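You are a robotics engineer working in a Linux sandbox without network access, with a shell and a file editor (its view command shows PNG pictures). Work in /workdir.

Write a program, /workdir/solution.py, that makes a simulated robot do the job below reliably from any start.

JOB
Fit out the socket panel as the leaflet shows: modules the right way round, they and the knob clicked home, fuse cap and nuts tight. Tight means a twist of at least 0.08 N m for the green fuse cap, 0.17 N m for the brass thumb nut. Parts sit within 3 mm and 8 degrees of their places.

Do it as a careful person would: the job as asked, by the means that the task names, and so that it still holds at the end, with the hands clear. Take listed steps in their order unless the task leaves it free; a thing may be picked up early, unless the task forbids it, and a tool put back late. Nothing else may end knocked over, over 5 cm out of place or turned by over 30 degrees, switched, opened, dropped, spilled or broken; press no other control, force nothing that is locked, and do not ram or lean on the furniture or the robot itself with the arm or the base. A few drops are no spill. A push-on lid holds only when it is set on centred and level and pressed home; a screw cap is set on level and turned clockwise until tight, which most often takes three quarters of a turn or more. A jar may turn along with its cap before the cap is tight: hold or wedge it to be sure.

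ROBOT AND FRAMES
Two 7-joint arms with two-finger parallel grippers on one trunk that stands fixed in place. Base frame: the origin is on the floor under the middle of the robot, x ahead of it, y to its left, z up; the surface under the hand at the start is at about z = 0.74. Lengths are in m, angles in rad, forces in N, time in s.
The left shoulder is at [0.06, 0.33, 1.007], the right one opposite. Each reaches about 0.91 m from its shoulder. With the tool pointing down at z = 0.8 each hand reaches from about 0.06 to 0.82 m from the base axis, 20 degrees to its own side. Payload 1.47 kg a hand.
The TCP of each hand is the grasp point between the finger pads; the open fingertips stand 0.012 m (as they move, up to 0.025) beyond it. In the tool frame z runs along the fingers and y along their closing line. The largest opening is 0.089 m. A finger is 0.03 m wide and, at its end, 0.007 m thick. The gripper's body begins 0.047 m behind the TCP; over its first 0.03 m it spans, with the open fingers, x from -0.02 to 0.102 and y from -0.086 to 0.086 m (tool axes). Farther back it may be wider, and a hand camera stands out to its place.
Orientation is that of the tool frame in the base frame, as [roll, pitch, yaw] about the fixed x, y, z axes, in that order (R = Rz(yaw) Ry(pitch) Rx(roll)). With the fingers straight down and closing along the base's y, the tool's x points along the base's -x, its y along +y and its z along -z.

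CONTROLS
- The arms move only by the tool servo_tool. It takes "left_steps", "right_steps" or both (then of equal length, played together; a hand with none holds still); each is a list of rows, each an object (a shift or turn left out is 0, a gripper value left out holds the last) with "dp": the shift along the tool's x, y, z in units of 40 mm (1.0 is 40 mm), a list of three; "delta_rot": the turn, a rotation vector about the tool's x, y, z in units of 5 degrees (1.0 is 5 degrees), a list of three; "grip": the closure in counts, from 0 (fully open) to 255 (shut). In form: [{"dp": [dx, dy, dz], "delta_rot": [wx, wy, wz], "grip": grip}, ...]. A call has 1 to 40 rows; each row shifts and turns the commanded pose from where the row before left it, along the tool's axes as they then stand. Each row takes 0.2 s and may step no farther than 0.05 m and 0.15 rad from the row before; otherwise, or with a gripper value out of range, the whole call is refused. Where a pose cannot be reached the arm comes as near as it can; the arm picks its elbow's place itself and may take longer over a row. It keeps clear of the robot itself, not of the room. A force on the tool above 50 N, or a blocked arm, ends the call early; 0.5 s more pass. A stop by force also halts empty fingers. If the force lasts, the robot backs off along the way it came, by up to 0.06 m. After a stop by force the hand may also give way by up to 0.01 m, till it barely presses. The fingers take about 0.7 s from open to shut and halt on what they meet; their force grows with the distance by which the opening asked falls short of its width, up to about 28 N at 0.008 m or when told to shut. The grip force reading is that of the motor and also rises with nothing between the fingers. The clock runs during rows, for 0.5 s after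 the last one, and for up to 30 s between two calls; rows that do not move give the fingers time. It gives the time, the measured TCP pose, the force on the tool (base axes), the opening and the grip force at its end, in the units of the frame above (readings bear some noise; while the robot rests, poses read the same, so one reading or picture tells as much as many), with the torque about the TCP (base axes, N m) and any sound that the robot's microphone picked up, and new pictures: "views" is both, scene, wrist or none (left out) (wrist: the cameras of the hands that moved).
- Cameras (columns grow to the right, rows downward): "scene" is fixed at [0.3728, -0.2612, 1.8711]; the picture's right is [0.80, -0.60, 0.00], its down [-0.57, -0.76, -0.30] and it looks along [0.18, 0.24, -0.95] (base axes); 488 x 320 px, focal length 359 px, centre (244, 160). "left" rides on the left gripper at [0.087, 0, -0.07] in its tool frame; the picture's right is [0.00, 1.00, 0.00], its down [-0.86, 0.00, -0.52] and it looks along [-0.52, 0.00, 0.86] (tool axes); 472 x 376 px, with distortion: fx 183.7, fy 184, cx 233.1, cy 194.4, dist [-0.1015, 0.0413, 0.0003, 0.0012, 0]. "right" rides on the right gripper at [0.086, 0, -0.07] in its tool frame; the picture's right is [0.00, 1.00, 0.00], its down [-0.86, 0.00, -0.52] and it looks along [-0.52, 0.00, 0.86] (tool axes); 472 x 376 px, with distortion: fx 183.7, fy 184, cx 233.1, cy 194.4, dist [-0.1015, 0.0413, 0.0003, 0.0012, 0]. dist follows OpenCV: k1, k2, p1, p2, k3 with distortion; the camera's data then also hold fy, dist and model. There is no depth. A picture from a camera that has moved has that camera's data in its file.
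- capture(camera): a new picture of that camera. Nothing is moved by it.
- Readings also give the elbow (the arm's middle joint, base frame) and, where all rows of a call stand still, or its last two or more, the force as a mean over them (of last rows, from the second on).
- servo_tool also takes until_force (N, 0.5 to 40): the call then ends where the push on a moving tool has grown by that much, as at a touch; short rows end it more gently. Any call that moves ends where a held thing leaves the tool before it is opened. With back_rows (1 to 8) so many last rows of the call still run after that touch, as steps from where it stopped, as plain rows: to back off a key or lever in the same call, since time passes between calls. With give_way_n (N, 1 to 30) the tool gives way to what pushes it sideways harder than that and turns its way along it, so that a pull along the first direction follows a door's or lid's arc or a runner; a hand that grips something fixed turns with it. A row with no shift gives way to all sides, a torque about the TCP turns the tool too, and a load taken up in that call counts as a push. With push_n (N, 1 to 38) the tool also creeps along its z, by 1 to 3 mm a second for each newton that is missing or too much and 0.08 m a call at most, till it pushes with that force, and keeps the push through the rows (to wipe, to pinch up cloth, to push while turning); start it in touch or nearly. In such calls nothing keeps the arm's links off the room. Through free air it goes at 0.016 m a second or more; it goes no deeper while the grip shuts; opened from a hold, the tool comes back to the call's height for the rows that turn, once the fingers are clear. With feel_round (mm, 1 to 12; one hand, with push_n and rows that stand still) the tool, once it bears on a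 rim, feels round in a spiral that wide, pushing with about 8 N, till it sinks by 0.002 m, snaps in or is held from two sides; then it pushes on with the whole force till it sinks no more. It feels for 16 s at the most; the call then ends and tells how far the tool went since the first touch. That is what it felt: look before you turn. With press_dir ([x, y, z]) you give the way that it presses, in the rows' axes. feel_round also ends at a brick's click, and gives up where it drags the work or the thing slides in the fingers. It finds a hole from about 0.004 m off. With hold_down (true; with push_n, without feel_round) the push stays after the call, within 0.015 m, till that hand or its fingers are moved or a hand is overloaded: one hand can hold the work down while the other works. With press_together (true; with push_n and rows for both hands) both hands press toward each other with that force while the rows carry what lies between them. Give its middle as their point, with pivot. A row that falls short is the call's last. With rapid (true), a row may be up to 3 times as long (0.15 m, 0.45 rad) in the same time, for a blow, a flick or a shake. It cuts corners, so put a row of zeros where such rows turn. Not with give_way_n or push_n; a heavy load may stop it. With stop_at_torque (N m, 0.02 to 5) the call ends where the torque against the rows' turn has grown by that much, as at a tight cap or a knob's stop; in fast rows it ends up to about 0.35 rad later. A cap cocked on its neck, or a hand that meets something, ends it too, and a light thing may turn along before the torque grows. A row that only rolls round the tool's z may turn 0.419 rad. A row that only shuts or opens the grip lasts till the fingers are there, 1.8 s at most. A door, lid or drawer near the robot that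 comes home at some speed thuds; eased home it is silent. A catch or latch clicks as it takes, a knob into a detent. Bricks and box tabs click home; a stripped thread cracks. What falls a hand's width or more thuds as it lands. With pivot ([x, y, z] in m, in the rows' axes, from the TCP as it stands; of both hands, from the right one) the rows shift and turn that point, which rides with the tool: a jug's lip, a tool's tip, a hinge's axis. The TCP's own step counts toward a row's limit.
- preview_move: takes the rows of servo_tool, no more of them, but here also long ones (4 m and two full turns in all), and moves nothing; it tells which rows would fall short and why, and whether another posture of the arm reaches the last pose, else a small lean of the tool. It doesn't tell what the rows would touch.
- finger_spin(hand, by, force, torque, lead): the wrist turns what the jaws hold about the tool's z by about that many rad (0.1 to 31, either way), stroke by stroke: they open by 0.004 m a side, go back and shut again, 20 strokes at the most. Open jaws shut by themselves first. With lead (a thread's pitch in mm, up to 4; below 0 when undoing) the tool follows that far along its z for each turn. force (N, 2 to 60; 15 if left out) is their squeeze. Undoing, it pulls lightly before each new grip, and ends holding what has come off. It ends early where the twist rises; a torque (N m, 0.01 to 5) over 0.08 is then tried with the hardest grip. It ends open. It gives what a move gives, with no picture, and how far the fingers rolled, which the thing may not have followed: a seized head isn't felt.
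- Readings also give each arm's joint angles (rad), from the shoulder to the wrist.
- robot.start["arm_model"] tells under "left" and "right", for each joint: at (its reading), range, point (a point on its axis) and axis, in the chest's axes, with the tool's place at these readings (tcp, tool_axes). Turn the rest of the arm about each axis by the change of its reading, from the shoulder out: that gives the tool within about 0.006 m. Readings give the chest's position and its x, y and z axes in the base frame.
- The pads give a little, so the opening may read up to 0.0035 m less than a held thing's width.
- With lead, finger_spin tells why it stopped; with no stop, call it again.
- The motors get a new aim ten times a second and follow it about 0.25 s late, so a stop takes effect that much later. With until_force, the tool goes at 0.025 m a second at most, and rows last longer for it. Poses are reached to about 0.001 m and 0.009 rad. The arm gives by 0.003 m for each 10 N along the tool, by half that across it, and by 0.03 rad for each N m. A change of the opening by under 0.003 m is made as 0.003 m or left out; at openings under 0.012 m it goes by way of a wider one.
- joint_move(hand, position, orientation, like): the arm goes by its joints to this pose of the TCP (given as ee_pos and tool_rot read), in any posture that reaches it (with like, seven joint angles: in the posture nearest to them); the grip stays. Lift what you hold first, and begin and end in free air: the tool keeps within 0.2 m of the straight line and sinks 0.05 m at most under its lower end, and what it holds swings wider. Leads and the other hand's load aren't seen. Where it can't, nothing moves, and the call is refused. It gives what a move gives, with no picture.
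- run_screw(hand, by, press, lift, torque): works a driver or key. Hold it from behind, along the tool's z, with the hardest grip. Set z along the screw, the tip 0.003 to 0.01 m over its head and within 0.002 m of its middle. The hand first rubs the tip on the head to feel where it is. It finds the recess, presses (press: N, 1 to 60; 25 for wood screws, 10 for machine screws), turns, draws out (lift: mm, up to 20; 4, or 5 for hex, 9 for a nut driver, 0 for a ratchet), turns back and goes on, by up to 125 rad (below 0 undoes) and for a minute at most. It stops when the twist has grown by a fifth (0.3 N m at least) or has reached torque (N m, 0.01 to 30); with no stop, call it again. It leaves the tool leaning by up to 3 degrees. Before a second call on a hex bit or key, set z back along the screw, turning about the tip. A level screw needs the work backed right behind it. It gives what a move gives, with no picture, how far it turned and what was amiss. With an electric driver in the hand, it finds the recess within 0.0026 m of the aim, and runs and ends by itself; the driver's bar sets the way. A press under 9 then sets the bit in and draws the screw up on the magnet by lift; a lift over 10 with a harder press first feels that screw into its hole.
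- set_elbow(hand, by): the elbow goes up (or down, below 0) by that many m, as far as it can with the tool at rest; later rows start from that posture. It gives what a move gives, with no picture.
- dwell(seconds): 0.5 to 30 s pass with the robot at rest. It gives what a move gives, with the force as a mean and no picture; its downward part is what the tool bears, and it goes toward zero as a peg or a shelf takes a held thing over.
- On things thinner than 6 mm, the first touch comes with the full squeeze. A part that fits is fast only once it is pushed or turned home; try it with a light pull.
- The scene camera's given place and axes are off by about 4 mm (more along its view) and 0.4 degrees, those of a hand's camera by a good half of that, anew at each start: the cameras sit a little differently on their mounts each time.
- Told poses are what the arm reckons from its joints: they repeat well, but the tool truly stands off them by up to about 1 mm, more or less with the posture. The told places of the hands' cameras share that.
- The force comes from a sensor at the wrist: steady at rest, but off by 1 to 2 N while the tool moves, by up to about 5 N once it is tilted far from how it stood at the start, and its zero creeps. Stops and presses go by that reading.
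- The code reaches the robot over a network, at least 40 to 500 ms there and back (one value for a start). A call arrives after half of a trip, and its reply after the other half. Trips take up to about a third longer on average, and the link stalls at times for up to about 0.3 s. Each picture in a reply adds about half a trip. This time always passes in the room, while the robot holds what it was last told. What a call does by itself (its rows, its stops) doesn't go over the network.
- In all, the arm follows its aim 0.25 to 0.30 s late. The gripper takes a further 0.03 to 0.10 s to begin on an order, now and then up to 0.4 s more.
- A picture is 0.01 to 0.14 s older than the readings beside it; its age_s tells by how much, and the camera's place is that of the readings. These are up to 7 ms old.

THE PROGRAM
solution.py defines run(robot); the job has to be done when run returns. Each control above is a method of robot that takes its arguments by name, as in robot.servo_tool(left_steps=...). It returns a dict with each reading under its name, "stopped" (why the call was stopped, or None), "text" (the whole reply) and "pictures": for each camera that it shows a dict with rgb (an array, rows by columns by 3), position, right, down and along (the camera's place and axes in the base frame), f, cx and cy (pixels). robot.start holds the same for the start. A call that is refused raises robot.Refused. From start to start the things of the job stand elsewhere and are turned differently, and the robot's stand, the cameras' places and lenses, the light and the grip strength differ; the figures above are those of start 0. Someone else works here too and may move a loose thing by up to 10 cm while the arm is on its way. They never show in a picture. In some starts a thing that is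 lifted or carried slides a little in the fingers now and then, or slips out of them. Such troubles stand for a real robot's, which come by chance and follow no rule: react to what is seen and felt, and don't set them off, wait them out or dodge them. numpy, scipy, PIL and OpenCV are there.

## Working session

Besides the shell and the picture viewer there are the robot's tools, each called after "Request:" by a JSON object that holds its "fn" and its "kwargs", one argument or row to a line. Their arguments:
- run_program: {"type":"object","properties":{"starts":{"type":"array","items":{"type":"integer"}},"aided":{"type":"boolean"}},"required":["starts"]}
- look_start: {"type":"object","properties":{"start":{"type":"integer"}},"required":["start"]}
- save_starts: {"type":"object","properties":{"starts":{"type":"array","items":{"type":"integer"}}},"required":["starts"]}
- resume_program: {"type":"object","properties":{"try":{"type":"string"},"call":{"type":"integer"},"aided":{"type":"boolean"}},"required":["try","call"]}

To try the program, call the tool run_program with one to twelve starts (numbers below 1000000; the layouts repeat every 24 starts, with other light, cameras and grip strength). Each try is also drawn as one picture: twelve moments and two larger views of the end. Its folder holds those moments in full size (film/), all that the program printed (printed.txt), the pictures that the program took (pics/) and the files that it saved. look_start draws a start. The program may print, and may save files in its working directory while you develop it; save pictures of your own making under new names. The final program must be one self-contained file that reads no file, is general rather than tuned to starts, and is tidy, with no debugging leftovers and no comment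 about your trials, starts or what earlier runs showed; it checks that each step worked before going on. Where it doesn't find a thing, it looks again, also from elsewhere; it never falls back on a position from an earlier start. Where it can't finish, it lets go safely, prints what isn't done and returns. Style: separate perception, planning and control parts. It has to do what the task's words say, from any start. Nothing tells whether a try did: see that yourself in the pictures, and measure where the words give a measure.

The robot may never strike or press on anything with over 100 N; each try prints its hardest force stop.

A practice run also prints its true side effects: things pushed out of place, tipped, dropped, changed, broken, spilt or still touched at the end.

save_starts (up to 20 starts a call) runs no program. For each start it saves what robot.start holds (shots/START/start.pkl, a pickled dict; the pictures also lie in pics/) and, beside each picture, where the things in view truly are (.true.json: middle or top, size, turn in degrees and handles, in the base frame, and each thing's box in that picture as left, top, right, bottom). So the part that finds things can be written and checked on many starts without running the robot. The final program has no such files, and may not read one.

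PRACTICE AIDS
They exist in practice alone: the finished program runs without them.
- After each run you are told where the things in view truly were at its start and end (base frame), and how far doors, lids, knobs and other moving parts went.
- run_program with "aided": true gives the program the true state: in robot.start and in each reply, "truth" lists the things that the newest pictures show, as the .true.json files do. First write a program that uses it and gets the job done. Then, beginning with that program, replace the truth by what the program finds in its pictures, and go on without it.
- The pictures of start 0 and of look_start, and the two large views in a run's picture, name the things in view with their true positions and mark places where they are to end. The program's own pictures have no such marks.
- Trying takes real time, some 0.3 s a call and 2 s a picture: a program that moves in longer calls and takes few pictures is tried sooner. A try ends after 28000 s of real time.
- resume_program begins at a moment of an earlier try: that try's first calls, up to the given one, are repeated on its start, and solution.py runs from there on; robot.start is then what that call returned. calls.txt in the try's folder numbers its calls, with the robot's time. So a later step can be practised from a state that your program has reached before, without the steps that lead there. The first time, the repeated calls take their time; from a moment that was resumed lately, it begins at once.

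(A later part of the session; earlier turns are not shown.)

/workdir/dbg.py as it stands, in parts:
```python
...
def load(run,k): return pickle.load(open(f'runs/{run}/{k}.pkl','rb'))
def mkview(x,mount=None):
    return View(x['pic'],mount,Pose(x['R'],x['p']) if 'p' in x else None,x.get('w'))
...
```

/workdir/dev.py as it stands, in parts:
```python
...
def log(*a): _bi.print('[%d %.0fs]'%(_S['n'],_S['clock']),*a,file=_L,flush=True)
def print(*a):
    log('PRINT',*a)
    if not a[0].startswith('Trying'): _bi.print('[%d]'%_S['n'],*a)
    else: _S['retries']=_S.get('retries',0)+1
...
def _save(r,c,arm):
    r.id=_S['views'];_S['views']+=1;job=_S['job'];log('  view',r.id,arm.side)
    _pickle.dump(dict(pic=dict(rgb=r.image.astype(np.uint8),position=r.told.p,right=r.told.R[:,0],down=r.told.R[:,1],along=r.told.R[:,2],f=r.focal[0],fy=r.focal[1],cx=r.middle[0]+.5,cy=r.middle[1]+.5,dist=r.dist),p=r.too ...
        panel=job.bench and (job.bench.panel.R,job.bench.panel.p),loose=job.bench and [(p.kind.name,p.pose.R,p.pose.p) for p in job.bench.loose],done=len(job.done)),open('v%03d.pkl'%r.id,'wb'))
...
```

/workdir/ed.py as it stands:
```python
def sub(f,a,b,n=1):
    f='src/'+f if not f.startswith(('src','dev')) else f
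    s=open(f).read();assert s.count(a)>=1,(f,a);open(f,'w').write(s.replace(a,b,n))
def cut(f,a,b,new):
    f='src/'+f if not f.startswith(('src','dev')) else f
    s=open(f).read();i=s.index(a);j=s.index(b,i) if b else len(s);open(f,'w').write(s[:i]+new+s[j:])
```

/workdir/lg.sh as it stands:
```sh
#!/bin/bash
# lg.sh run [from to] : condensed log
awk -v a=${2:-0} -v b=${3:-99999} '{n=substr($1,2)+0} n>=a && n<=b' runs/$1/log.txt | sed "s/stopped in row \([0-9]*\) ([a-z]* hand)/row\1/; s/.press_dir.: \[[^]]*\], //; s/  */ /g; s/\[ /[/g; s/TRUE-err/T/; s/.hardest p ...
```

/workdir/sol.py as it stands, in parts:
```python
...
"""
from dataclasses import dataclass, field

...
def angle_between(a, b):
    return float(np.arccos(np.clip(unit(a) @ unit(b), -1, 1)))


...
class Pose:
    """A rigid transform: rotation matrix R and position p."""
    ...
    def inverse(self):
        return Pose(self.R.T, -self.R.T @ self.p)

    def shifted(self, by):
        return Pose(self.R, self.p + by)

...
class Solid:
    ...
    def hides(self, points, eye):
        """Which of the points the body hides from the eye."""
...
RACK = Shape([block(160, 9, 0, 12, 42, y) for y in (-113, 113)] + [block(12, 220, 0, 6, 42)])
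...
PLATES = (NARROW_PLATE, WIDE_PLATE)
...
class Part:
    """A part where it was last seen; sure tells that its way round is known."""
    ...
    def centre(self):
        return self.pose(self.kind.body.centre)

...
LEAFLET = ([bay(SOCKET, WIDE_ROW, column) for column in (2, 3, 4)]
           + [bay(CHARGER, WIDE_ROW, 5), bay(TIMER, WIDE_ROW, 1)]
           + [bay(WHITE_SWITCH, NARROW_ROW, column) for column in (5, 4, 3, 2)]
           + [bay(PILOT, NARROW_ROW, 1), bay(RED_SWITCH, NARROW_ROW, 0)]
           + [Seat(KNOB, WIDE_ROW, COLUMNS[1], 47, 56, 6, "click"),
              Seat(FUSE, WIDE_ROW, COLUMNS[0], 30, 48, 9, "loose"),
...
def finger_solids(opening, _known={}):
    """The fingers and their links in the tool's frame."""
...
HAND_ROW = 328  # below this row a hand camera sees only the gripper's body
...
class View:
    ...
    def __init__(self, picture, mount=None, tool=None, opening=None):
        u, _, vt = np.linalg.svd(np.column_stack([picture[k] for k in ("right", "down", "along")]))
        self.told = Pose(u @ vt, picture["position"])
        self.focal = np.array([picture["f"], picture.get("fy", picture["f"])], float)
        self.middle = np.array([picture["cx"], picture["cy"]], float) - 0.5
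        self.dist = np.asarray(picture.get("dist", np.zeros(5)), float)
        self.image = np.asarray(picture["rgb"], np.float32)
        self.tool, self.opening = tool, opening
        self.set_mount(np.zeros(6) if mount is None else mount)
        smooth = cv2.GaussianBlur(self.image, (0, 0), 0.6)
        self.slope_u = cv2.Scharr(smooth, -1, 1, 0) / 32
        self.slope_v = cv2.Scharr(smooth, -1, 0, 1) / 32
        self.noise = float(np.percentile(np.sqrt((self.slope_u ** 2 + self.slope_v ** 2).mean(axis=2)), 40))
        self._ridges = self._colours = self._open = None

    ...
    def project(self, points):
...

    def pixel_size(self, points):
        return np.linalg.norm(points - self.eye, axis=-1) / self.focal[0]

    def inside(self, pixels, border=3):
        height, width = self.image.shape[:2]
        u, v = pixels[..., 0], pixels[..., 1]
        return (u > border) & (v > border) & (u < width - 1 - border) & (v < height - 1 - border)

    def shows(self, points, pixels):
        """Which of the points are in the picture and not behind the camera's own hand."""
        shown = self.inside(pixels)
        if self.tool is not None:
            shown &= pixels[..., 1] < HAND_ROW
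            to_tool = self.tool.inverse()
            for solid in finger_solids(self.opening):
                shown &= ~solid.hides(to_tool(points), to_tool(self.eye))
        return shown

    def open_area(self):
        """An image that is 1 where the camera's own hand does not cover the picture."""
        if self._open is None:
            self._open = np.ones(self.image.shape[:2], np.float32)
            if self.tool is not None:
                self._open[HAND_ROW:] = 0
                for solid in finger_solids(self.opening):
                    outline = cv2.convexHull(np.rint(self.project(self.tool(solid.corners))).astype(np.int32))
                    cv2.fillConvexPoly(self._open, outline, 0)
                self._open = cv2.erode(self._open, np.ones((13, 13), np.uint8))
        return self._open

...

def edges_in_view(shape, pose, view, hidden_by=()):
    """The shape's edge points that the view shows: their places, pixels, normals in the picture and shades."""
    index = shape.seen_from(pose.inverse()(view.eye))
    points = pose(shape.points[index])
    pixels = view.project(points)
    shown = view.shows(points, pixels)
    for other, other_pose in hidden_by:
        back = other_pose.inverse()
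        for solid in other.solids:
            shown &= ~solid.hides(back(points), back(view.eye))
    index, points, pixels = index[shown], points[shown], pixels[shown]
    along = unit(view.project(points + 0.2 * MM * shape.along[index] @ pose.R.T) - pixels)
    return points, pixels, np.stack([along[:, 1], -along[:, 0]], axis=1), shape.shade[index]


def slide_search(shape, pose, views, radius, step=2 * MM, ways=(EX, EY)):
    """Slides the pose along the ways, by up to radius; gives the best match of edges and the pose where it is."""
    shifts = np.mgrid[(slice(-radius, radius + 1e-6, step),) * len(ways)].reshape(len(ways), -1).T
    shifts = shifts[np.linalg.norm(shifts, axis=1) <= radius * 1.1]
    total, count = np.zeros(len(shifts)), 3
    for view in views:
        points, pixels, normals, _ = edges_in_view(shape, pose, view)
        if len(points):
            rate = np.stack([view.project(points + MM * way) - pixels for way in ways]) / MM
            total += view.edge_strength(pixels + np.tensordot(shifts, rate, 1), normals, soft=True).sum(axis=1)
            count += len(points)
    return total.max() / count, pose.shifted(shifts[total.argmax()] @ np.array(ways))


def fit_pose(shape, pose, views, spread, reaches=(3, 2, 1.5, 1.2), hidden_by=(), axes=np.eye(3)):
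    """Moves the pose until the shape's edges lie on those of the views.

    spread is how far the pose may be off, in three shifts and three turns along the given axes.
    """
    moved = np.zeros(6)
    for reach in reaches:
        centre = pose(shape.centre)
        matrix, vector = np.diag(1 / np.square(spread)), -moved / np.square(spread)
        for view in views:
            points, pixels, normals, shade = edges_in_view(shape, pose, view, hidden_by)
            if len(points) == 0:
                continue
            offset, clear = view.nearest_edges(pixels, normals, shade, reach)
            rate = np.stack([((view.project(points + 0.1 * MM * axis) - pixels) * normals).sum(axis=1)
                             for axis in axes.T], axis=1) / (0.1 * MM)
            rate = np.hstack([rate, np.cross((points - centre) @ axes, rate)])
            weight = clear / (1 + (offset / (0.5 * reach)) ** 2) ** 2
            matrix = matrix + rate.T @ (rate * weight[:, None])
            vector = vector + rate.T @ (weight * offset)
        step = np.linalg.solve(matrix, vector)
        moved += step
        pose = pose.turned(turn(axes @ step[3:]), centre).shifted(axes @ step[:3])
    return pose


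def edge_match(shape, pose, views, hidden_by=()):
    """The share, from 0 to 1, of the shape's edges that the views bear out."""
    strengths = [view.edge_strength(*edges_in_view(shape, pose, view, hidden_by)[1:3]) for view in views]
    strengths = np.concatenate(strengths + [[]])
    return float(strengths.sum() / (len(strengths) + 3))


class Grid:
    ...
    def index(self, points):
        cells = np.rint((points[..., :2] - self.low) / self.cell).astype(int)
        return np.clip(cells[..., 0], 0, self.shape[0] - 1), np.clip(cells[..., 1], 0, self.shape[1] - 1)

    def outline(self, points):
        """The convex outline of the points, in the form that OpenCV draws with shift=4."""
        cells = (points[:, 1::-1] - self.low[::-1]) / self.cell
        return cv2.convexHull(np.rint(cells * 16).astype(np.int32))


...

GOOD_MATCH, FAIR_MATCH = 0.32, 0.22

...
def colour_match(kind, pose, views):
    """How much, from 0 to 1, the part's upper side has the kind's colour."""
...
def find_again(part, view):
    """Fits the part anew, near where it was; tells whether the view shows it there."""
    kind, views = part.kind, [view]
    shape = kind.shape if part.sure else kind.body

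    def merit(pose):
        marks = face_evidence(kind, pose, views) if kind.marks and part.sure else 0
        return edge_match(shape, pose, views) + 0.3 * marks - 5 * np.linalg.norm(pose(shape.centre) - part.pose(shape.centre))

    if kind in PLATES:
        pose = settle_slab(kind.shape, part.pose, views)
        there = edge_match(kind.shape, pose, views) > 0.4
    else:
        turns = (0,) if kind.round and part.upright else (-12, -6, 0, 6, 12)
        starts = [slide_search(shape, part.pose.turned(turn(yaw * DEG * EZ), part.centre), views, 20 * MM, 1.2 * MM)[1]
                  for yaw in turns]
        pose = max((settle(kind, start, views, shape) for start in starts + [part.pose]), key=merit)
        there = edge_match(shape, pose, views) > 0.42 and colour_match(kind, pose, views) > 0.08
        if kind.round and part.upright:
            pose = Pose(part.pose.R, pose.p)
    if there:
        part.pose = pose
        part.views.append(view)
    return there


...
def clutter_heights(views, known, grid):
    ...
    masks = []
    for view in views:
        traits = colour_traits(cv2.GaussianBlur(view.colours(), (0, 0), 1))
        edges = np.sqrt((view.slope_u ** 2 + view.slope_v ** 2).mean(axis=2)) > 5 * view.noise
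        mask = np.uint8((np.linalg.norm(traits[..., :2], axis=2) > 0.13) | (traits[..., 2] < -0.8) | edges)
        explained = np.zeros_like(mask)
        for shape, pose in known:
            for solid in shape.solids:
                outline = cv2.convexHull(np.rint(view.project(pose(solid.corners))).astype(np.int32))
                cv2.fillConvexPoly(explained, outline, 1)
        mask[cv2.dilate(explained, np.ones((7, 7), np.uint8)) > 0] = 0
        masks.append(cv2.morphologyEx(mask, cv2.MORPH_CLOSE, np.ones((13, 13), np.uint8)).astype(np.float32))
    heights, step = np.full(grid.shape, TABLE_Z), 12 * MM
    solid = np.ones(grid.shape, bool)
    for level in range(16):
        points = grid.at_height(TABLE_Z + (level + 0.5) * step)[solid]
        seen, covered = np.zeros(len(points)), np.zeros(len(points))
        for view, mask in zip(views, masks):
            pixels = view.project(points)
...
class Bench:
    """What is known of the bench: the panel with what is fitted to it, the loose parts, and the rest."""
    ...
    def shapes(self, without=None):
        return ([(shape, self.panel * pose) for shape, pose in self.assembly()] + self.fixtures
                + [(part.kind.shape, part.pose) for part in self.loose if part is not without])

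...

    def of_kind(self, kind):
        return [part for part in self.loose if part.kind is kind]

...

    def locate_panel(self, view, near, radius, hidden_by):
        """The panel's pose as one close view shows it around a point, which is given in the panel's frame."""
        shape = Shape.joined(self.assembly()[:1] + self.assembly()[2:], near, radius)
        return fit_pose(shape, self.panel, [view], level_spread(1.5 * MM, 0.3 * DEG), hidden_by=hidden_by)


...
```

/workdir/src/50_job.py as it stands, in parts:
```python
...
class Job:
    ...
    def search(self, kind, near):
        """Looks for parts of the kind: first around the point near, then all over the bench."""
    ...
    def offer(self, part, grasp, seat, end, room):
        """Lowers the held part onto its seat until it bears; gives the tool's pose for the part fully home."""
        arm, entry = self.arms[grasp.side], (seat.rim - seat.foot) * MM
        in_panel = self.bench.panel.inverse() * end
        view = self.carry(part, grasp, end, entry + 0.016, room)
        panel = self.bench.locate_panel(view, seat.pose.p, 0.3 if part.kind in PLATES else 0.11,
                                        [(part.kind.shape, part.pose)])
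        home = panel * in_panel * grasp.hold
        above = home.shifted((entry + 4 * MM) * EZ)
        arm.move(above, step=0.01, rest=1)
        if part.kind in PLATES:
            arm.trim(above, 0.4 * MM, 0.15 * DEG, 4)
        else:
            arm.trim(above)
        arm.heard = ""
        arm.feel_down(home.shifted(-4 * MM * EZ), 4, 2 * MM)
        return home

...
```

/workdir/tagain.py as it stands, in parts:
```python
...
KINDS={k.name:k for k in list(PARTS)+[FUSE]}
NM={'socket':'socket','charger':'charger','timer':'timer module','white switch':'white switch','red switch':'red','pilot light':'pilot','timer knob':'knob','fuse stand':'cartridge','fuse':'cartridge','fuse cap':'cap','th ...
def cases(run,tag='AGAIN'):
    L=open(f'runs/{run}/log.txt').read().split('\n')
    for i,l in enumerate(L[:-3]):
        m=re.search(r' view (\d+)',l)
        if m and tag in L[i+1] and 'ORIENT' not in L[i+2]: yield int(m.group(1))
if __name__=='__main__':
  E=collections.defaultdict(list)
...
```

```bash
cd /workdir && cat > e.py <<'EOF'
from ed import *
sub('10_head.py','from dataclasses import','import copy\nfrom dataclasses import')
sub('20_view.py','''        self.tool, self.opening = tool, opening
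''','''        self.fingers = [] if tool is None else [(solid, tool) for solid in finger_solids(opening)]
        self.tool, self.screens = tool, self.fingers
''')
cut('20_view.py','    def shows(self','    def open_area','''    def behind(self, shapes):
        """The same view, knowing that these shapes at their poses hide what lies behind them."""
        view = copy.copy(self)
        view.screens = self.screens + [(solid, pose) for shape, pose in shapes for solid in shape.solids]
        return view

    def shows(self, points, pixels):
        """Which of the points are in the picture and not hidden by the camera's own hand or a known thing."""
        shown = self.inside(pixels)
        if self.tool is not None:
            shown &= pixels[..., 1] < HAND_ROW
        for solid, pose in self.screens:
            back = pose.inverse()
            shown &= ~solid.hides(back(points), back(self.eye))
        return shown

''')
sub('20_view.py','''                for solid in finger_solids(self.opening):
                    outline = cv2.convexHull(np.rint(self.project(self.tool(solid.corners))).astype(np.int32))
                    cv2.fillConvexPoly(self._open, outline, 0)
''','''                for solid, pose in self.fingers:
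                    cv2.fillConvexPoly(self._open, self.outline(pose(solid.corners)), 0)
''')
sub('20_view.py','''    def pixel_size(self''','''    def outline(self, points):
        return cv2.convexHull(np.rint(self.project(points)).astype(np.int32))

    def pixel_size(self''')
sub('27_parts.py','''                outline = cv2.convexHull(np.rint(view.project(pose(solid.corners))).astype(np.int32))
                cv2.fillConvexPoly(explained, outline, 1)
''','''                cv2.fillConvexPoly(explained, view.outline(pose(solid.corners)), 1)
''')
sub('20_view.py','def edges_in_view(shape, pose, view, hidden_by=()):','def edges_in_view(shape, pose, view):')
cut('20_view.py','    for other, other_pose in hidden_by:','    index, points, pixels = index[shown]','')
sub('20_view.py','reaches=(3, 2, 1.5, 1.2), hidden_by=(), axes','reaches=(3, 2, 1.5, 1.2), axes')
sub('20_view.py','edges_in_view(shape, pose, view, hidden_by)\n','edges_in_view(shape, pose, view)\n')
sub('20_view.py','def edge_match(shape, pose, views, hidden_by=()):','def edge_match(shape, pose, views):')
sub('20_view.py','edges_in_view(shape, pose, view, hidden_by)[1:3]','edges_in_view(shape, pose, view)[1:3]')
sub('29_bench.py','def locate_panel(self, view, near, radius, hidden_by):','def locate_panel(self, view, near, radius):')
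sub('29_bench.py',', hidden_by=hidden_by)',')')
sub('50_job.py','''        panel = self.bench.locate_panel(view, seat.pose.p, 0.3 if part.kind in PLATES else 0.11,
                                        [(part.kind.shape, part.pose)])
''','''        view = view.behind([(part.kind.shape, part.pose)])
        panel = self.bench.locate_panel(view, seat.pose.p, 0.3 if part.kind in PLATES else 0.11)
''')
sub('29_bench.py','''    def of_kind(self''','''    def view_of(self, part, view):
        """The view, knowing of the things that stand between its camera and the part."""
        around = part.centre + (part.pose(part.kind.skin) - part.centre) * (1.6, 1.6, 1)
        return view.behind([(shape, pose) for shape, pose in self.shapes(part) if shape is not RACK and any(
            solid.hides(pose.inverse()(around), pose.inverse()(view.eye)).any() for solid in shape.solids)])

    def of_kind(self''')
sub('dev.py','w=r.opening,','w=arm.opening,')
EOF
python3 e.py && ./build.sh dev && cat > tag2.py <<'EOF'
from dbg import *
import sys,re,glob,collections,time
from tagain import KINDS,NM
def bench_of(x):
    b=Bench.__new__(Bench);b.panel=Pose(*x['panel']);b.fitted=[(s.kind,s.pose) for s in LEAFLET[:x['done']]];b.fixtures=[]
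    b.loose=[Part(KINDS[n],Pose(R,p),sure=True) for n,R,p in x['loose']];return b
def cases(run):
    L=open(f'runs/{run}/log.txt').read().split('\n');last=None;n=0
    for i,l in enumerate(L[:-3]):
        m=re.search(r' view (\d+)',l)
        if m and 'AGAIN' in L[i+1]:
            n+=('False' in L[i+1])
            if n>4 and 'False' in L[i+1]: continue
            yield int(m.group(1)),'ORIENT' in L[i+2],L[i+1]
def target(b,v):
    return min(b.loose,key=lambda p:min(np.linalg.norm(p.centre[:2]-v.tool.p[:2])*(1 if v.tool.p[2]<.85 else 9),.1*angle_between(p.centre-v.eye,v.pose.R[:,2])+.01))
if __name__=='__main__':
  out=[];rng=np.random.default_rng(0)
  for run in sys.argv[1:]:
    for k,insp,line in cases(run):
        x=load(run,'v%03d'%k);v=mkview(x,x['mount']);b=bench_of(x);part=target(b,v);kind=part.kind;part.sure=not insp
        if kind in PLATES: continue
        T=[t for t in x['truth'] if NM[kind.name] in t['name'] and np.linalg.norm(np.array(t['centre'][:2])-part.centre[:2])<.02]
        p0=part.pose
        def stats(part):
            w=b.view_of(part,v);shape=kind.shape if part.sure else kind.body
            import sol;keep=sol.edge_match;got=[]
            old=sol.colour_match
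            def cm(kind,pose,views): got.append(pose);return old(kind,pose,views)
            find_again(part,w)
            pose=sol.LAST[0]
            return edge_match(kind.body,pose,[w]),edge_match(shape,pose,[w]),colour_match(kind,pose,[w]),len(edges_in_view(kind.body,pose,w)[0])/max(len(edges_in_view(kind.body,pose,v)[0]),1),pose
        *s,pose=stats(part);err=np.linalg.norm((pose(kind.shape.centre)-T[0]['centre'])[:2])*1000 if T else -1
        out.append((run,k,kind.name,'pos' if 'True' in line or T else 'gone',*s,err))
        for _ in range(30):
            a=rng.uniform(0,6.3);q=p0.shifted(np.array([np.cos(a),np.sin(a),0])*rng.uniform(.055,.07));c=q(kind.body.centre);l=b.panel.inverse()(c)
            if all(np.linalg.norm(c-o.centre)>.05 for o in b.loose if o is not part) and (abs(l[0])>.095 or abs(l[1])>.24) and v.shows(c[None],v.project(c[None]))[0]:
                part.pose=q;*s,_=stats(part);out.append((run,k,kind.name,'neg',*s,-1));break
  pickle.dump(out,open('tag2.pkl','wb'))
EOF
sed -i 's/^        there = edge_match(shape, pose, views) > 0.42/        LAST[:]=[pose]\n&/; s/^GOOD_MATCH, FAIR/LAST=[]\n&/' sol.py && time python3 tag2.py $(cd runs; ls -d 017_* 015_*) && python3 - <<'EOF'
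import pickle,numpy as np
o=pickle.load(open('/workdir/tag2.pkl','rb'))
for t in ('pos','gone','neg'):
    L=[r for r in o if r[3]==t];L.sort(key=lambda r:max(r[4],r[5])*(1 if t=='pos' else -1));print(t,len(L))
    for r in L[:16]: print('  ',r[:3],np.round(r[4:],2))
print([ (r[:3],np.round(r[4:],2)) for r in o if r[-1]>2.5])
EOF
```

```text
pos 502
   ('017_start9', 30, 'white switch') [0.38 0.39 0.27 0.42 2.49]
   ('017_start15', 29, 'white switch') [0.38 0.4  0.46 1.   0.88]
   ('017_start15', 25, 'white switch') [0.4  0.4  0.45 1.   0.78]
   ('017_start8', 47, 'white switch') [0.37 0.42 0.35 1.   0.17]
   ('017_start11', 55, 'white switch') [0.42 0.4  0.51 1.   1.11]
   ('017_start5', 25, 'white switch') [0.42 0.46 0.46 1.   1.82]
   ('017_start8', 52, 'white switch') [0.46 0.44 0.36 1.   0.57]
   ('017_start15', 22, 'white switch') [0.46 0.42 0.49 1.   1.39]
   ('017_start9', 32, 'white switch') [0.46 0.47 0.26 0.42 2.3 ]
   ('017_start13', 33, 'white switch') [0.47 0.44 0.31 1.   0.84]
   ('017_start11', 43, 'white switch') [0.47 0.45 0.52 1.   0.56]
   ('017_start4', 36, 'white switch') [0.47 0.47 0.26 1.   0.89]
   ('017_start8', 27, 'white switch') [0.48 0.47 0.55 1.   0.52]
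   ('015_start1', 25, 'white switch') [0.47 0.48 0.47 1.   1.47]
   ('015_start1', 34, 'white switch') [0.48 0.48 0.5  1.   0.62]
   ('017_start4', 32, 'white switch') [0.48 0.46 0.65 1.   0.54]
gone 6
   ('017_start14', 14, 'socket') [ 0.29  0.26  0.08  1.   -1.  ]
   ('017_start4', 12, 'socket') [ 0.24  0.22  0.29  1.   -1.  ]
   ('015_start2', 28, 'white switch') [ 0.24  0.24  0.15  1.   -1.  ]
   ('017_start8', 37, 'white switch') [ 0.16  0.15  0.04  1.   -1.  ]
   ('017_start6', 17, 'socket') [ 0.11  0.1   0.23  1.   -1.  ]
   ('017_start12', 40, 'white switch') [ 0.11  0.1   0.37  1.   -1.  ]
neg 508
   ('017_start7', 37, 'pilot light') [ 0.72  0.74  0.    1.   -1.  ]
   ('017_start4', 50, 'timer knob') [ 0.65  0.72  0.    1.   -1.  ]
   ('017_start10', 48, 'pilot light') [ 0.64  0.67  0.    1.   -1.  ]
   ('015_start3', 61, 'thumb nut') [ 0.59  0.65  0.    1.   -1.  ]
   ('017_start8', 77, 'thumb nut') [ 0.59  0.65  0.    1.   -1.  ]
   ('017_start8', 79, 'thumb nut') [ 0.59  0.64  0.    1.   -1.  ]
   ('017_start13', 73, 'thumb nut') [ 0.6   0.63  0.    1.   -1.  ]
   ('017_start13', 75, 'thumb nut') [ 0.5   0.55  0.    1.   -1.  ]
   ('017_start14', 65, 'thumb nut') [ 0.5   0.54  0.    1.   -1.  ]
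   ('015_start2', 54, 'pilot light') [ 0.5   0.53  0.    1.   -1.  ]
   ('015_start3', 38, 'pilot light') [ 0.48  0.5   0.    1.   -1.  ]
   ('017_start4', 27, 'white switch') [ 0.49  0.48  0.    1.   -1.  ]
   ('017_start14', 44, 'pilot light') [ 0.45  0.48  0.    1.   -1.  ]
   ('017_start4', 52, 'fuse stand') [ 0.22  0.47  0.02  0.38 -1.  ]
   ('015_start3', 65, 'thumb nut') [ 0.45  0.47  0.    1.   -1.  ]
   ('017_start5', 27, 'white switch') [ 0.45  0.45  0.    1.   -1.  ]
[(('015_start1', 46, 'red switch'), array([0.71, 0.71, 0.66, 1.  , 3.16])), (('015_start1', 52, 'red switch'), array([0.67, 0.48, 0.84, 1.  , 3.67])), (('015_start1', 56, 'red switch'), array([0.72, 0.72, 0.87, 1.  , 3.47])), (('017_start10', 35, 'white switch'), array([0.62, 0.62, 0.75, 1.  , 2.73])), (('017_start11', 45, 'white switch'), array([0.49, 0.49, 0.58, 1.  , 2.8 ])), (('017_start11', 46, 'white switch'), array([0.6 , 0.6 , 0.64, 1.  , 2.97])), (('017_start12', 26, 'white switch'), array([0.49, 0.49, 0.75, 1.  , 2.92])), (('017_start12', 27, 'white switch'), array([0.5 , 0.5 , 0.57, 1.  , 2.69])), (('017_start12', 28, 'white switch'), array([0.59, 0.59, 0.85, 1.  , 5.27])), (('017_start12', 33, 'white switch'), array([0.61, 0.61, 0.95, 1.  , 4.12])), (('017_start12', 34, 'white switch'), array([0.5 , 0.47, 0.54, 0.85, 2.74])), (('017_start12', 36, 'white switch'), array([0.52, 0.52, 0.84, 1.  , 3.16])), (('017_start15', 27, 'white switch'), array([0.52, 0.52, 0.6 , 1.  , 3.11])), (('017_start15', 31, 'white switch'), array([0.72, 0.72, 0.9 , 1.  , 2.78])), (('017_start15', 33, 'white switch'), array([0.59, 0.59, 0.71, 1.  , 2.51])), (('017_start4', 30, 'white switch'), array([0.54, 0.54, 0.73, 1.  , 3.83])), (('017_start5', 24, 'white switch'), array([0.53, 0.53, 0.51, 1.  , 3.15])), (('017_start5',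 31, 'white switch'), array([0.49, 0.49, 0.41, 1.  , 2.68])), (('017_start5', 51, 'fuse cap'), array([0.62, 0.61, 0.6 , 1.  , 2.56])), (('017_start6', 29, 'white switch'), array([0.68, 0.68, 0.88, 1.  , 3.1 ])), (('017_start6', 42, 'red switch'), array([0.68, 0.68, 0.8 , 1.  , 2.98])), (('017_start6', 43, 'red switch'), array([0.74, 0.74, 0.96, 1.  , 3.73])), (('017_start8', 31, 'white switch'), array([0.59, 0.59, 0.64, 1.  , 3.37])), (('017_start9', 34, 'white switch'), array([ 0.55,  0.59,  0.  ,  0.25, 24.4 ]))]
real	1m13.569s
user	1m14.242s
sys	0m0.812s
```

```bash
cd /workdir && python3 - <<'EOF'
import pickle,numpy as np
o=pickle.load(open('/workdir/tag2.pkl','rb'))
f=lambda r:max(r[4],r[5])*np.sqrt(r[6])
for t in ('pos','gone','neg'):
    L=[r for r in o if r[3]==t];L.sort(key=lambda r:f(r)*(1 if t=='pos' else -1));print(t,len(L))
    for r in L[:12]: print('  ',r[:3],np.round(r[4:],2),'%.2f'%f(r))
L=[r for r in o if r[3]=='neg' and r[6]>.08];L.sort(key=lambda r:-max(r[4],r[5]))
for r in L[:12]: print('  N',r[:3],np.round(r[4:],2),'%.2f'%f(r))
EOF
grep -l "tilt 12" runs/017*/log.txt
```

```text
pos 502
   ('017_start9', 34, 'white switch') [ 0.55  0.59  0.    0.25 24.4 ] 0.00
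   ('017_start9', 30, 'white switch') [0.38 0.39 0.27 0.42 2.49] 0.21
   ('017_start7', 22, 'white switch') [0.48 0.47 0.2  1.   1.28] 0.22
   ('017_start12', 44, 'white switch') [0.54 0.54 0.18 1.   1.17] 0.23
   ('017_start5', 18, 'charger') [0.55 0.55 0.18 1.   0.74] 0.23
   ('017_start14', 26, 'white switch') [0.49 0.5  0.21 1.   1.58] 0.23
   ('017_start9', 32, 'white switch') [0.46 0.47 0.26 0.42 2.3 ] 0.24
   ('015_start1', 27, 'white switch') [0.52 0.5  0.21 1.   0.13] 0.24
   ('015_start3', 30, 'white switch') [0.49 0.49 0.23 1.   0.77] 0.24
   ('017_start4', 36, 'white switch') [0.47 0.47 0.26 1.   0.89] 0.24
   ('017_start12', 24, 'white switch') [0.49 0.49 0.24 1.   0.74] 0.24
   ('017_start8', 47, 'white switch') [0.37 0.42 0.35 1.   0.17] 0.25
gone 6
   ('017_start4', 12, 'socket') [ 0.24  0.22  0.29  1.   -1.  ] 0.13
   ('015_start2', 28, 'white switch') [ 0.24  0.24  0.15  1.   -1.  ] 0.09
   ('017_start14', 14, 'socket') [ 0.29  0.26  0.08  1.   -1.  ] 0.08
   ('017_start12', 40, 'white switch') [ 0.11  0.1   0.37  1.   -1.  ] 0.06
   ('017_start6', 17, 'socket') [ 0.11  0.1   0.23  1.   -1.  ] 0.05
   ('017_start8', 37, 'white switch') [ 0.16  0.15  0.04  1.   -1.  ] 0.03
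neg 508
   ('015_start2', 40, 'white switch') [ 0.3   0.3   0.55  1.   -1.  ] 0.22
   ('017_start10', 29, 'white switch') [ 0.26  0.23  0.52  1.   -1.  ] 0.19
   ('015_start2', 22, 'white switch') [ 0.26  0.23  0.52  1.   -1.  ] 0.19
   ('017_start9', 28, 'white switch') [ 0.22  0.29  0.36  1.   -1.  ] 0.18
   ('017_start4', 25, 'white switch') [ 0.25  0.19  0.48  1.   -1.  ] 0.18
   ('017_start11', 30, 'white switch') [ 0.29  0.24  0.35  1.   -1.  ] 0.17
   ('017_start8', 24, 'white switch') [ 0.27  0.29  0.29  1.   -1.  ] 0.16
   ('017_start12', 44, 'white switch') [ 0.27  0.24  0.33  1.   -1.  ] 0.16
   ('015_start2', 46, 'white switch') [ 0.27  0.25  0.35  1.   -1.  ] 0.16
   ('017_start10', 27, 'white switch') [ 0.25  0.25  0.39  1.   -1.  ] 0.16
   ('015_start2', 14, 'socket') [ 0.28  0.25  0.3   1.   -1.  ] 0.15
   ('017_start8', 14, 'socket') [ 0.26  0.24  0.34  1.   -1.  ] 0.15
  N ('017_start9', 22, 'white switch') [ 0.33  0.26  0.11  1.   -1.  ] 0.11
  N ('015_start2', 12, 'socket') [ 0.32  0.3   0.11  1.   -1.  ] 0.11
  N ('017_start12', 40, 'white switch') [ 0.24  0.3   0.2   1.   -1.  ] 0.14
  N ('015_start2', 40, 'white switch') [ 0.3   0.3   0.55  1.   -1.  ] 0.22
  N ('015_start3', 30, 'white switch') [ 0.28  0.3   0.1   1.   -1.  ] 0.09
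  N ('017_start8', 24, 'white switch') [ 0.27  0.29  0.29  1.   -1.  ] 0.16
  N ('017_start9', 28, 'white switch') [ 0.22  0.29  0.36  1.   -1.  ] 0.18
  N ('015_start1', 18, 'charger') [ 0.29  0.29  0.09  1.   -1.  ] 0.09
  N ('017_start11', 30, 'white switch') [ 0.29  0.24  0.35  1.   -1.  ] 0.17
  N ('017_start5', 14, 'socket') [ 0.28  0.26  0.15  1.   -1.  ] 0.11
  N ('015_start2', 14, 'socket') [ 0.28  0.25  0.3   1.   -1.  ] 0.15
  N ('015_start3', 12, 'socket') [ 0.28  0.26  0.24  1.   -1.  ] 0.14
runs/017_start12/log.txt
```

```bash
cd /workdir && grep -n "PRINT" runs/017_start12/log.txt runs/017_start6/log.txt runs/017_start14/log.txt runs/017_start13/log.txt runs/017_start8/log.txt runs/017_start5/log.txt| cut -c1-190; ./lg.sh 017_start12 436 480 | cut -c1-220
```

```text
runs/017_start12/log.txt:143:[92 186s] PRINT Trying again: the right arm was stopped (right hand): the held thing left the tool.
runs/017_start12/log.txt:355:[216 447s] PRINT Trying again: the white switch is not where it was.
runs/017_start12/log.txt:704:[442 968s] PRINT Trying again: the left arm was stopped (left hand): the held thing left the tool.
runs/017_start12/log.txt:722:[453 990s] PRINT Trying again: the fingers did not close on the wide plate as planned.
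runs/017_start12/log.txt:735:[460 1003s] PRINT Trying again: the wide plate is not where it was.
runs/017_start12/log.txt:986:[628 1804s] PRINT Trying again: the right arm was stopped (right hand): the held thing left the tool.
runs/017_start12/log.txt:1011:[643 1833s] PRINT Trying again: the right arm was stopped (right hand): the held thing left the tool.
runs/017_start12/log.txt:1084:[691 2099s] PRINT The panel is fitted out.
runs/017_start6/log.txt:112:[71 136s] PRINT Trying again: the fingers did not close on the socket as planned.
runs/017_start6/log.txt:124:[77 146s] PRINT Trying again: the socket is not where it was.
runs/017_start6/log.txt:473:[297 570s] PRINT Trying again: the left arm was stopped (left hand): the held thing left the tool.
runs/017_start6/log.txt:820:[526 1539s] PRINT Trying again: the right arm was stopped (right hand): the held thing left the tool.
runs/017_start6/log.txt:940:[606 1924s] PRINT Trying again: the left arm was stopped in row 2 (left hand): the held thing left the tool.
runs/017_start6/log.txt:999:[645 2239s] PRINT The panel is fitted out.
runs/017_start14/log.txt:85:[53 114s] PRINT Trying again: the socket is not where it was.
runs/017_start14/log.txt:266:[168 329s] PRINT Trying again: the fingers did not close on the white switch as planned.
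runs/017_start14/log.txt:370:[237 461s] PRINT Trying again: the white switch has been moved.
runs/017_start14/log.txt:789:[507 1369s] PRINT Trying again: the thumb nut at -190 mm in the wide row is gone.
runs/017_start14/log.txt:856:[550 1454s] PRINT Trying again: there is no clear way for the right arm.
runs/017_start14/log.txt:858:[551 1457s] PRINT Trying again: there is no clear way for the right arm.
runs/017_start14/log.txt:1033:[669 2118s] PRINT Trying again: the thumb nut was not found.
runs/017_start14/log.txt:1076:[696 2170s] PRINT Trying again: the thumb nut was not found.
runs/017_start14/log.txt:1119:[723 2221s] PRINT Trying again: the thumb nut was not found.
runs/017_start14/log.txt:1162:[750 2272s] PRINT Trying again: the thumb nut was not found.
runs/017_start14/log.txt:1205:[777 2324s] PRINT Trying again: the thumb nut was not found.
runs/017_start14/log.txt:1248:[804 2375s] PRINT Trying again: the thumb nut was not found.
runs/017_start14/log.txt:1291:[831 2428s] PRINT Trying again: the thumb nut was not found.
runs/017_start14/log.txt:1334:[858 2479s] PRINT Trying again: the thumb nut was not found.
runs/017_start14/log.txt:1377:[885 2529s] PRINT Trying again: the thumb nut was not found.
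runs/017_start14/log.txt:1420:[912 2580s] PRINT Trying again: the thumb nut was not found.
runs/017_start14/log.txt:1463:[939 2632s] PRINT Trying again: the thumb nut was not found.
runs/017_start14/log.txt:1506:[966 2682s] PRINT Trying again: the thumb nut was not found.
runs/017_start14/log.txt:1549:[993 2733s] PRINT Trying again: the thumb nut was not found.
runs/017_start14/log.txt:1592:[1020 2783s] PRINT Trying again: the thumb nut was not found.
runs/017_start14/log.txt:1635:[1047 2833s] PRINT Trying again: the thumb nut was not found.
runs/017_start14/log.txt:1678:[1074 2883s] PRINT Trying again: the thumb nut was not found.
runs/017_start14/log.txt:1679:[1074 2883s] PRINT SKIP the thumb nut at 190 mm in the wide row could not be fitted
runs/017_start14/log.txt:1683:[1076 2888s] PRINT Not fitted: thumb nut.
runs/017_start13/log.txt:575:[369 812s] PRINT Trying again: the left arm was stopped (left hand): the held thing left the tool.
runs/017_start13/log.txt:1030:[670 2271s] PRINT The panel is fitted out.
runs/017_start8/log.txt:219:[141 292s] PRINT Trying again: the left arm was stopped (left hand): the held thing left the tool.
runs/017_start8/log.txt:254:[161 334s] PRINT Trying again: the right arm was stopped (right hand): the held thing left the tool.
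runs/017_start8/log.txt:353:[218 454s] PRINT Trying again: the white switch is not where it was.
runs/017_start8/log.txt:1007:[648 1891s] PRINT Trying again: the left arm was stopped in row 2 (left hand): the held thing left the tool.
runs/017_start8/log.txt:1058:[681 2114s] PRINT The panel is fitted out.
runs/017_start5/log.txt:873:[569 1737s] PRINT The panel is fitted out.
436 view 67 left
436 AGAIN True 0.81/0.35 d[0.2 -0.1 -0. ] r[0.0, 0.0, 0.22] T [0.4 0.1 -0. ] yaw -90.0 tilt 0 foot 0.752
438 l 3 {uf: 5} p [700.1 47. 776.5] F [-0.2 -0.2 0.8] w69.6 
441 POSTURE-DIFF [27. 31. 1. 92. 8. 54. -67.]
442 joint l 0 p [635.9 23.2 863.7] F [0.5 -1.6 3.8] w1.2 [stopped (left hand): the held thing left the tool]
442 PRINT Trying again: the left arm was stopped (left hand): the held thing left the tool.
446 view 68 left
446 SEARCHED wide plate [(0.51, array([659.1, 25.1, 756. ]))]
446 PLAN left (655.8 25.1 780.6 tw-0 ln10) w13/27 -> (696.3 44.6 780.6 tw0 ln10) relay 1.23
449 view 69 left
449 AGAIN True 0.41/0.49 d[4.3 0.2 -0. ] r[-0.0, -0.0, 0.52] T [3.4 1.2 3. ] yaw -90.0 tilt 12 foot 0.74
451 l 4 {uf: 5} p [660.2 25.3 780.9] F [0.1 -0.3 0.8] w26.8 
453 PRINT Trying again: the fingers did not close on the wide plate as planned.
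454 PLAN left (663.4 25.2 778.4 tw180 ln-0) w13/27 -> (699.7 44.6 778.4 tw180 ln-0) relay 1.39
457 view 70 left
457 AGAIN False 0.35/0.46 d[0. 0. 0.] r[0.0, 0.0, 0.0] T [2.4 -6.8 3. ] yaw -90.0 tilt 12 foot 0.74
460 view 71 left
460 SEARCHED wide plate [(0.55, array([659.8, 33. , 756. ]))]
460 PRINT Trying again: the wide plate is not where it was.
461 PLAN left (657.2 33.0 782.5 tw0 ln30) w13/27 -> (697.1 44.6 782.5 tw0 ln30) relay 1.40
464 view 72 left
464 AGAIN True 0.64/0.58 d[4.2 -0. -0. ] r[-0.0, 0.0, 0.59] T [3. 1. 3.] yaw -90.0 tilt 12 foot 0.74
466 l 4 {uf: 5} p [661.3 32.3 782.9] F [-0.2 0. 0.8] w26.8 
472 view 73 left
472 HELD 0.43 tool d [1. -0.1 0.4] r [-0. 1.1 0.3] T [4.5 0.2 2.5] yaw -90.0 tilt 12 foot 0.77
473 l 6 {uf: 5} p [696.8 44.9 790.5] F [0. 0. -0.2] w13.7 
474 l 7 {uf: 3} p [696.7 44.6 790. ] F [-0.3 0.3 0.7] w13.7 [row3: TOUCH]
476 PLAN left (699.7 44.6 775.2 tw90 ln0) w56/70 -> (595.7 21.0 793.2 tw90 ln-0) SEATS 0.46
479 view 74 left
479 AGAIN True 0.77/0.25 d[-4.7 0.5 -0. ] r[0.0, -0.0, -0.01] T [-0. 1.1 -0. ] yaw -90.0 tilt 0 foot 0.752
```

```bash
cd /workdir && python3 - <<'EOF'
import re,glob
for f in sorted(glob.glob('runs/01[5-7]*/log.txt')):
    L=open(f).read().split('\n')
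    for i,l in enumerate(L):
        if 'PRINT' in l and ('left the tool' in l or 'slipped' in l):
            plan=[x for x in L[:i] if ' PLAN ' in x][-1];seat=[x for x in L[:i] if '=====' in x][-1]
            ag=[x for x in L[i:] if ' AGAIN ' in x][:1];se=[x for x in L[i:] if 'SEARCHED' in x][:1];ag0=[x for x in L[:i] if ' AGAIN ' in x][-1]
            at=[x for x in L[:i] if 'left the tool' in x][-1]
            print(f[5:16],seat.split('===== the')[1][:14],re.sub(r'\s+',' ',plan.split('PLAN')[1][:100]),'| tilt0',re.findall(r'tilt (\d+)',ag0),'| at',at.split()[2],re.findall(r'p \[[^]]*\]',at),'|',re.findall(r'TRUE.*',ag[0]) if ag else '')
EOF
```

```text
015_start2/  pilot light a  left (415.9 293.3 770.3 tw246 ln-18) w18/32 -> (397.4 -20.5 766.4 tw75 ln72) relay 1.31 | tilt0 ['90'] | at joint ['p [469.3 206.  831.7]'] | ['TRUE-err [ 0.4 -0.8 -0. ] yaw 63.0 tilt 90 foot 0.737']
015_start2/  narrow plate   right (700.5 -79.7 776.6 tw90 ln-0) w46/60 -> (529.4 -79.9 794.6 tw90 ln0) SEATS 0.08 | tilt0 ['0'] | at joint ['p [700.4 -80.3 832.6]'] | ['TRUE-err [1.1 0.1 0. ] yaw -91.0 tilt 0 foot 0.752']
015_start2/  wide plate at  right (403.8 0.5 763.2 tw90 ln0) w56/70 -> (596.4 -79.8 793.2 tw90 ln0) SEATS 0.34 | tilt0 ['0'] | at servo ['p [403.7  -0.7 793.1]'] | ['TRUE-err [ 0.1 -0.2 -0. ] yaw -89.0 tilt 0 foot 0.74']
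017_start11  pilot light a  right (394.6 4.2 770.3 tw150 ln-18) w18/32 -> (348.1 -20.5 766.4 tw105 ln72) relay 1.27 | tilt0 ['90'] | at servo ['p [348.3 -21.9 796.5]'] | ['TRUE-err [ 0.8  0.5 -0. ] yaw -176.0 tilt 90 foot 0.738']
017_start11  wide plate at  left (697.1 23.1 777.1 tw-90 ln8) w56/70 -> (596.1 23.2 795.1 tw-90 ln8) SEATS 0.40 | tilt0 ['0'] | at servo ['p [697.3  23.5 807.5]'] | ['TRUE-err [-0.1  0.4  0. ] yaw -92.0 tilt 0 foot 0.752']
017_start11  thumb nut at   right (778.1 -228.5 769.0 tw14 ln10) w25/39 -> (400.1 -2.5 769.0 tw45 ln10) relay 1.09 | tilt0 [] | at servo ['p [ 778.6 -228.2  802.7]'] | 
017_start12  charger at -1  right (617.2 -356.1 783.1 tw67 ln0) w42/56 -> (596.0 -121.5 797.1 tw90 ln0) SEATS 0.05 | tilt0 ['0'] | at joint ['p [ 611.9 -182.4  861.7]'] | ['TRUE-err [-0.6 -0.1 -0. ] yaw -99.0 tilt 0 foot 0.74']
017_start12  wide plate at  left (700.1 47.0 777.1 tw-90 ln8) w56/70 -> (595.7 23.7 795.1 tw-90 ln8) SEATS 0.40 | tilt0 ['0'] | at joint ['p [635.9  23.2 863.7]'] | ['TRUE-err [3.4 1.2 3. ] yaw -90.0 tilt 12 foot 0.74']
017_start12  thumb nut at   right (769.5 -427.9 769.0 tw-14 ln10) w25/39 -> (399.7 -2.5 769.0 tw45 ln10) relay 1.08 | tilt0 [] | at joint ['p [ 653.5 -136.4  849.8]'] | []
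017_start12  thumb nut at   right (697.0 -190.0 766.8 tw15 ln-0) w25/39 -> (402.2 0.0 766.8 tw15 ln-0) relay 1.06 | tilt0 [] | at joint ['p [ 697.4 -190.1  822. ]'] | []
017_start13  red switch at  left (342.3 0.2 784.3 tw15 ln-0) w22/36 -> (528.7 162.7 798.3 tw0 ln-0) SEATS 0.02 | tilt0 ['0'] | at joint ['p [446.8  64.9 849.6]'] | ['TRUE-err [0.4 0.5 0.4] yaw -122.0 tilt 0 foot 0.74']
017_start6/  red switch at  left (342.9 0.2 784.1 tw255 ln0) w32/46 -> (529.3 162.5 798.1 tw90 ln0) SEATS 0.05 | tilt0 ['0'] | at joint ['p [429.4  51.4 846.3]'] | ['TRUE-err [0.  0.9 0.4] yaw 144.0 tilt 0 foot 0.74']
017_start6/  thumb nut at   right (731.9 -341.6 766.8 tw-0 ln0) w25/39 -> (402.9 0.0 766.8 tw45 ln0) relay 1.05 | tilt0 [] | at joint ['p [591.1 -91.2 842.6]'] | []
017_start6/  thumb nut at   left (373.2 -0.3 768.3 tw-45 ln0) w25/39 -> (596.3 210.0 806.3 tw-60 ln-0) SEATS 0.02 | tilt0 ['0'] | at servo ['p [373.6   0.4 798.7]'] | []
017_start8/  white switch   left (585.7 330.5 770.7 tw-82 ln20) w32/46 -> (397.0 -0.0 770.7 tw0 ln20) relay 2.24 | tilt0 ['90'] | at joint ['p [398.    0.7 826.4]'] | ['TRUE-err [ 0.3 -0.7 -0. ] yaw -103.0 tilt 90 foot 0.74']
017_start8/  white switch   right (357.8 -15.3 770.0 tw262 ln-18) w32/46 -> (352.3 -56.5 766.4 tw120 ln72) relay 1.33 | tilt0 ['90'] | at joint ['p [326.7 -61.2 837.6]'] | ['TRUE-err [ 0.7  2.3 -0. ] yaw 130.0 tilt 90 foot 0.74']
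017_start8/  thumb nut at   left (403.8 -0.1 768.3 tw-45 ln0) w25/39 -> (596.1 260.4 806.3 tw-60 ln0) SEATS 0.02 | tilt0 [] | at servo ['p [403.2   0.  823.6]'] | []
```

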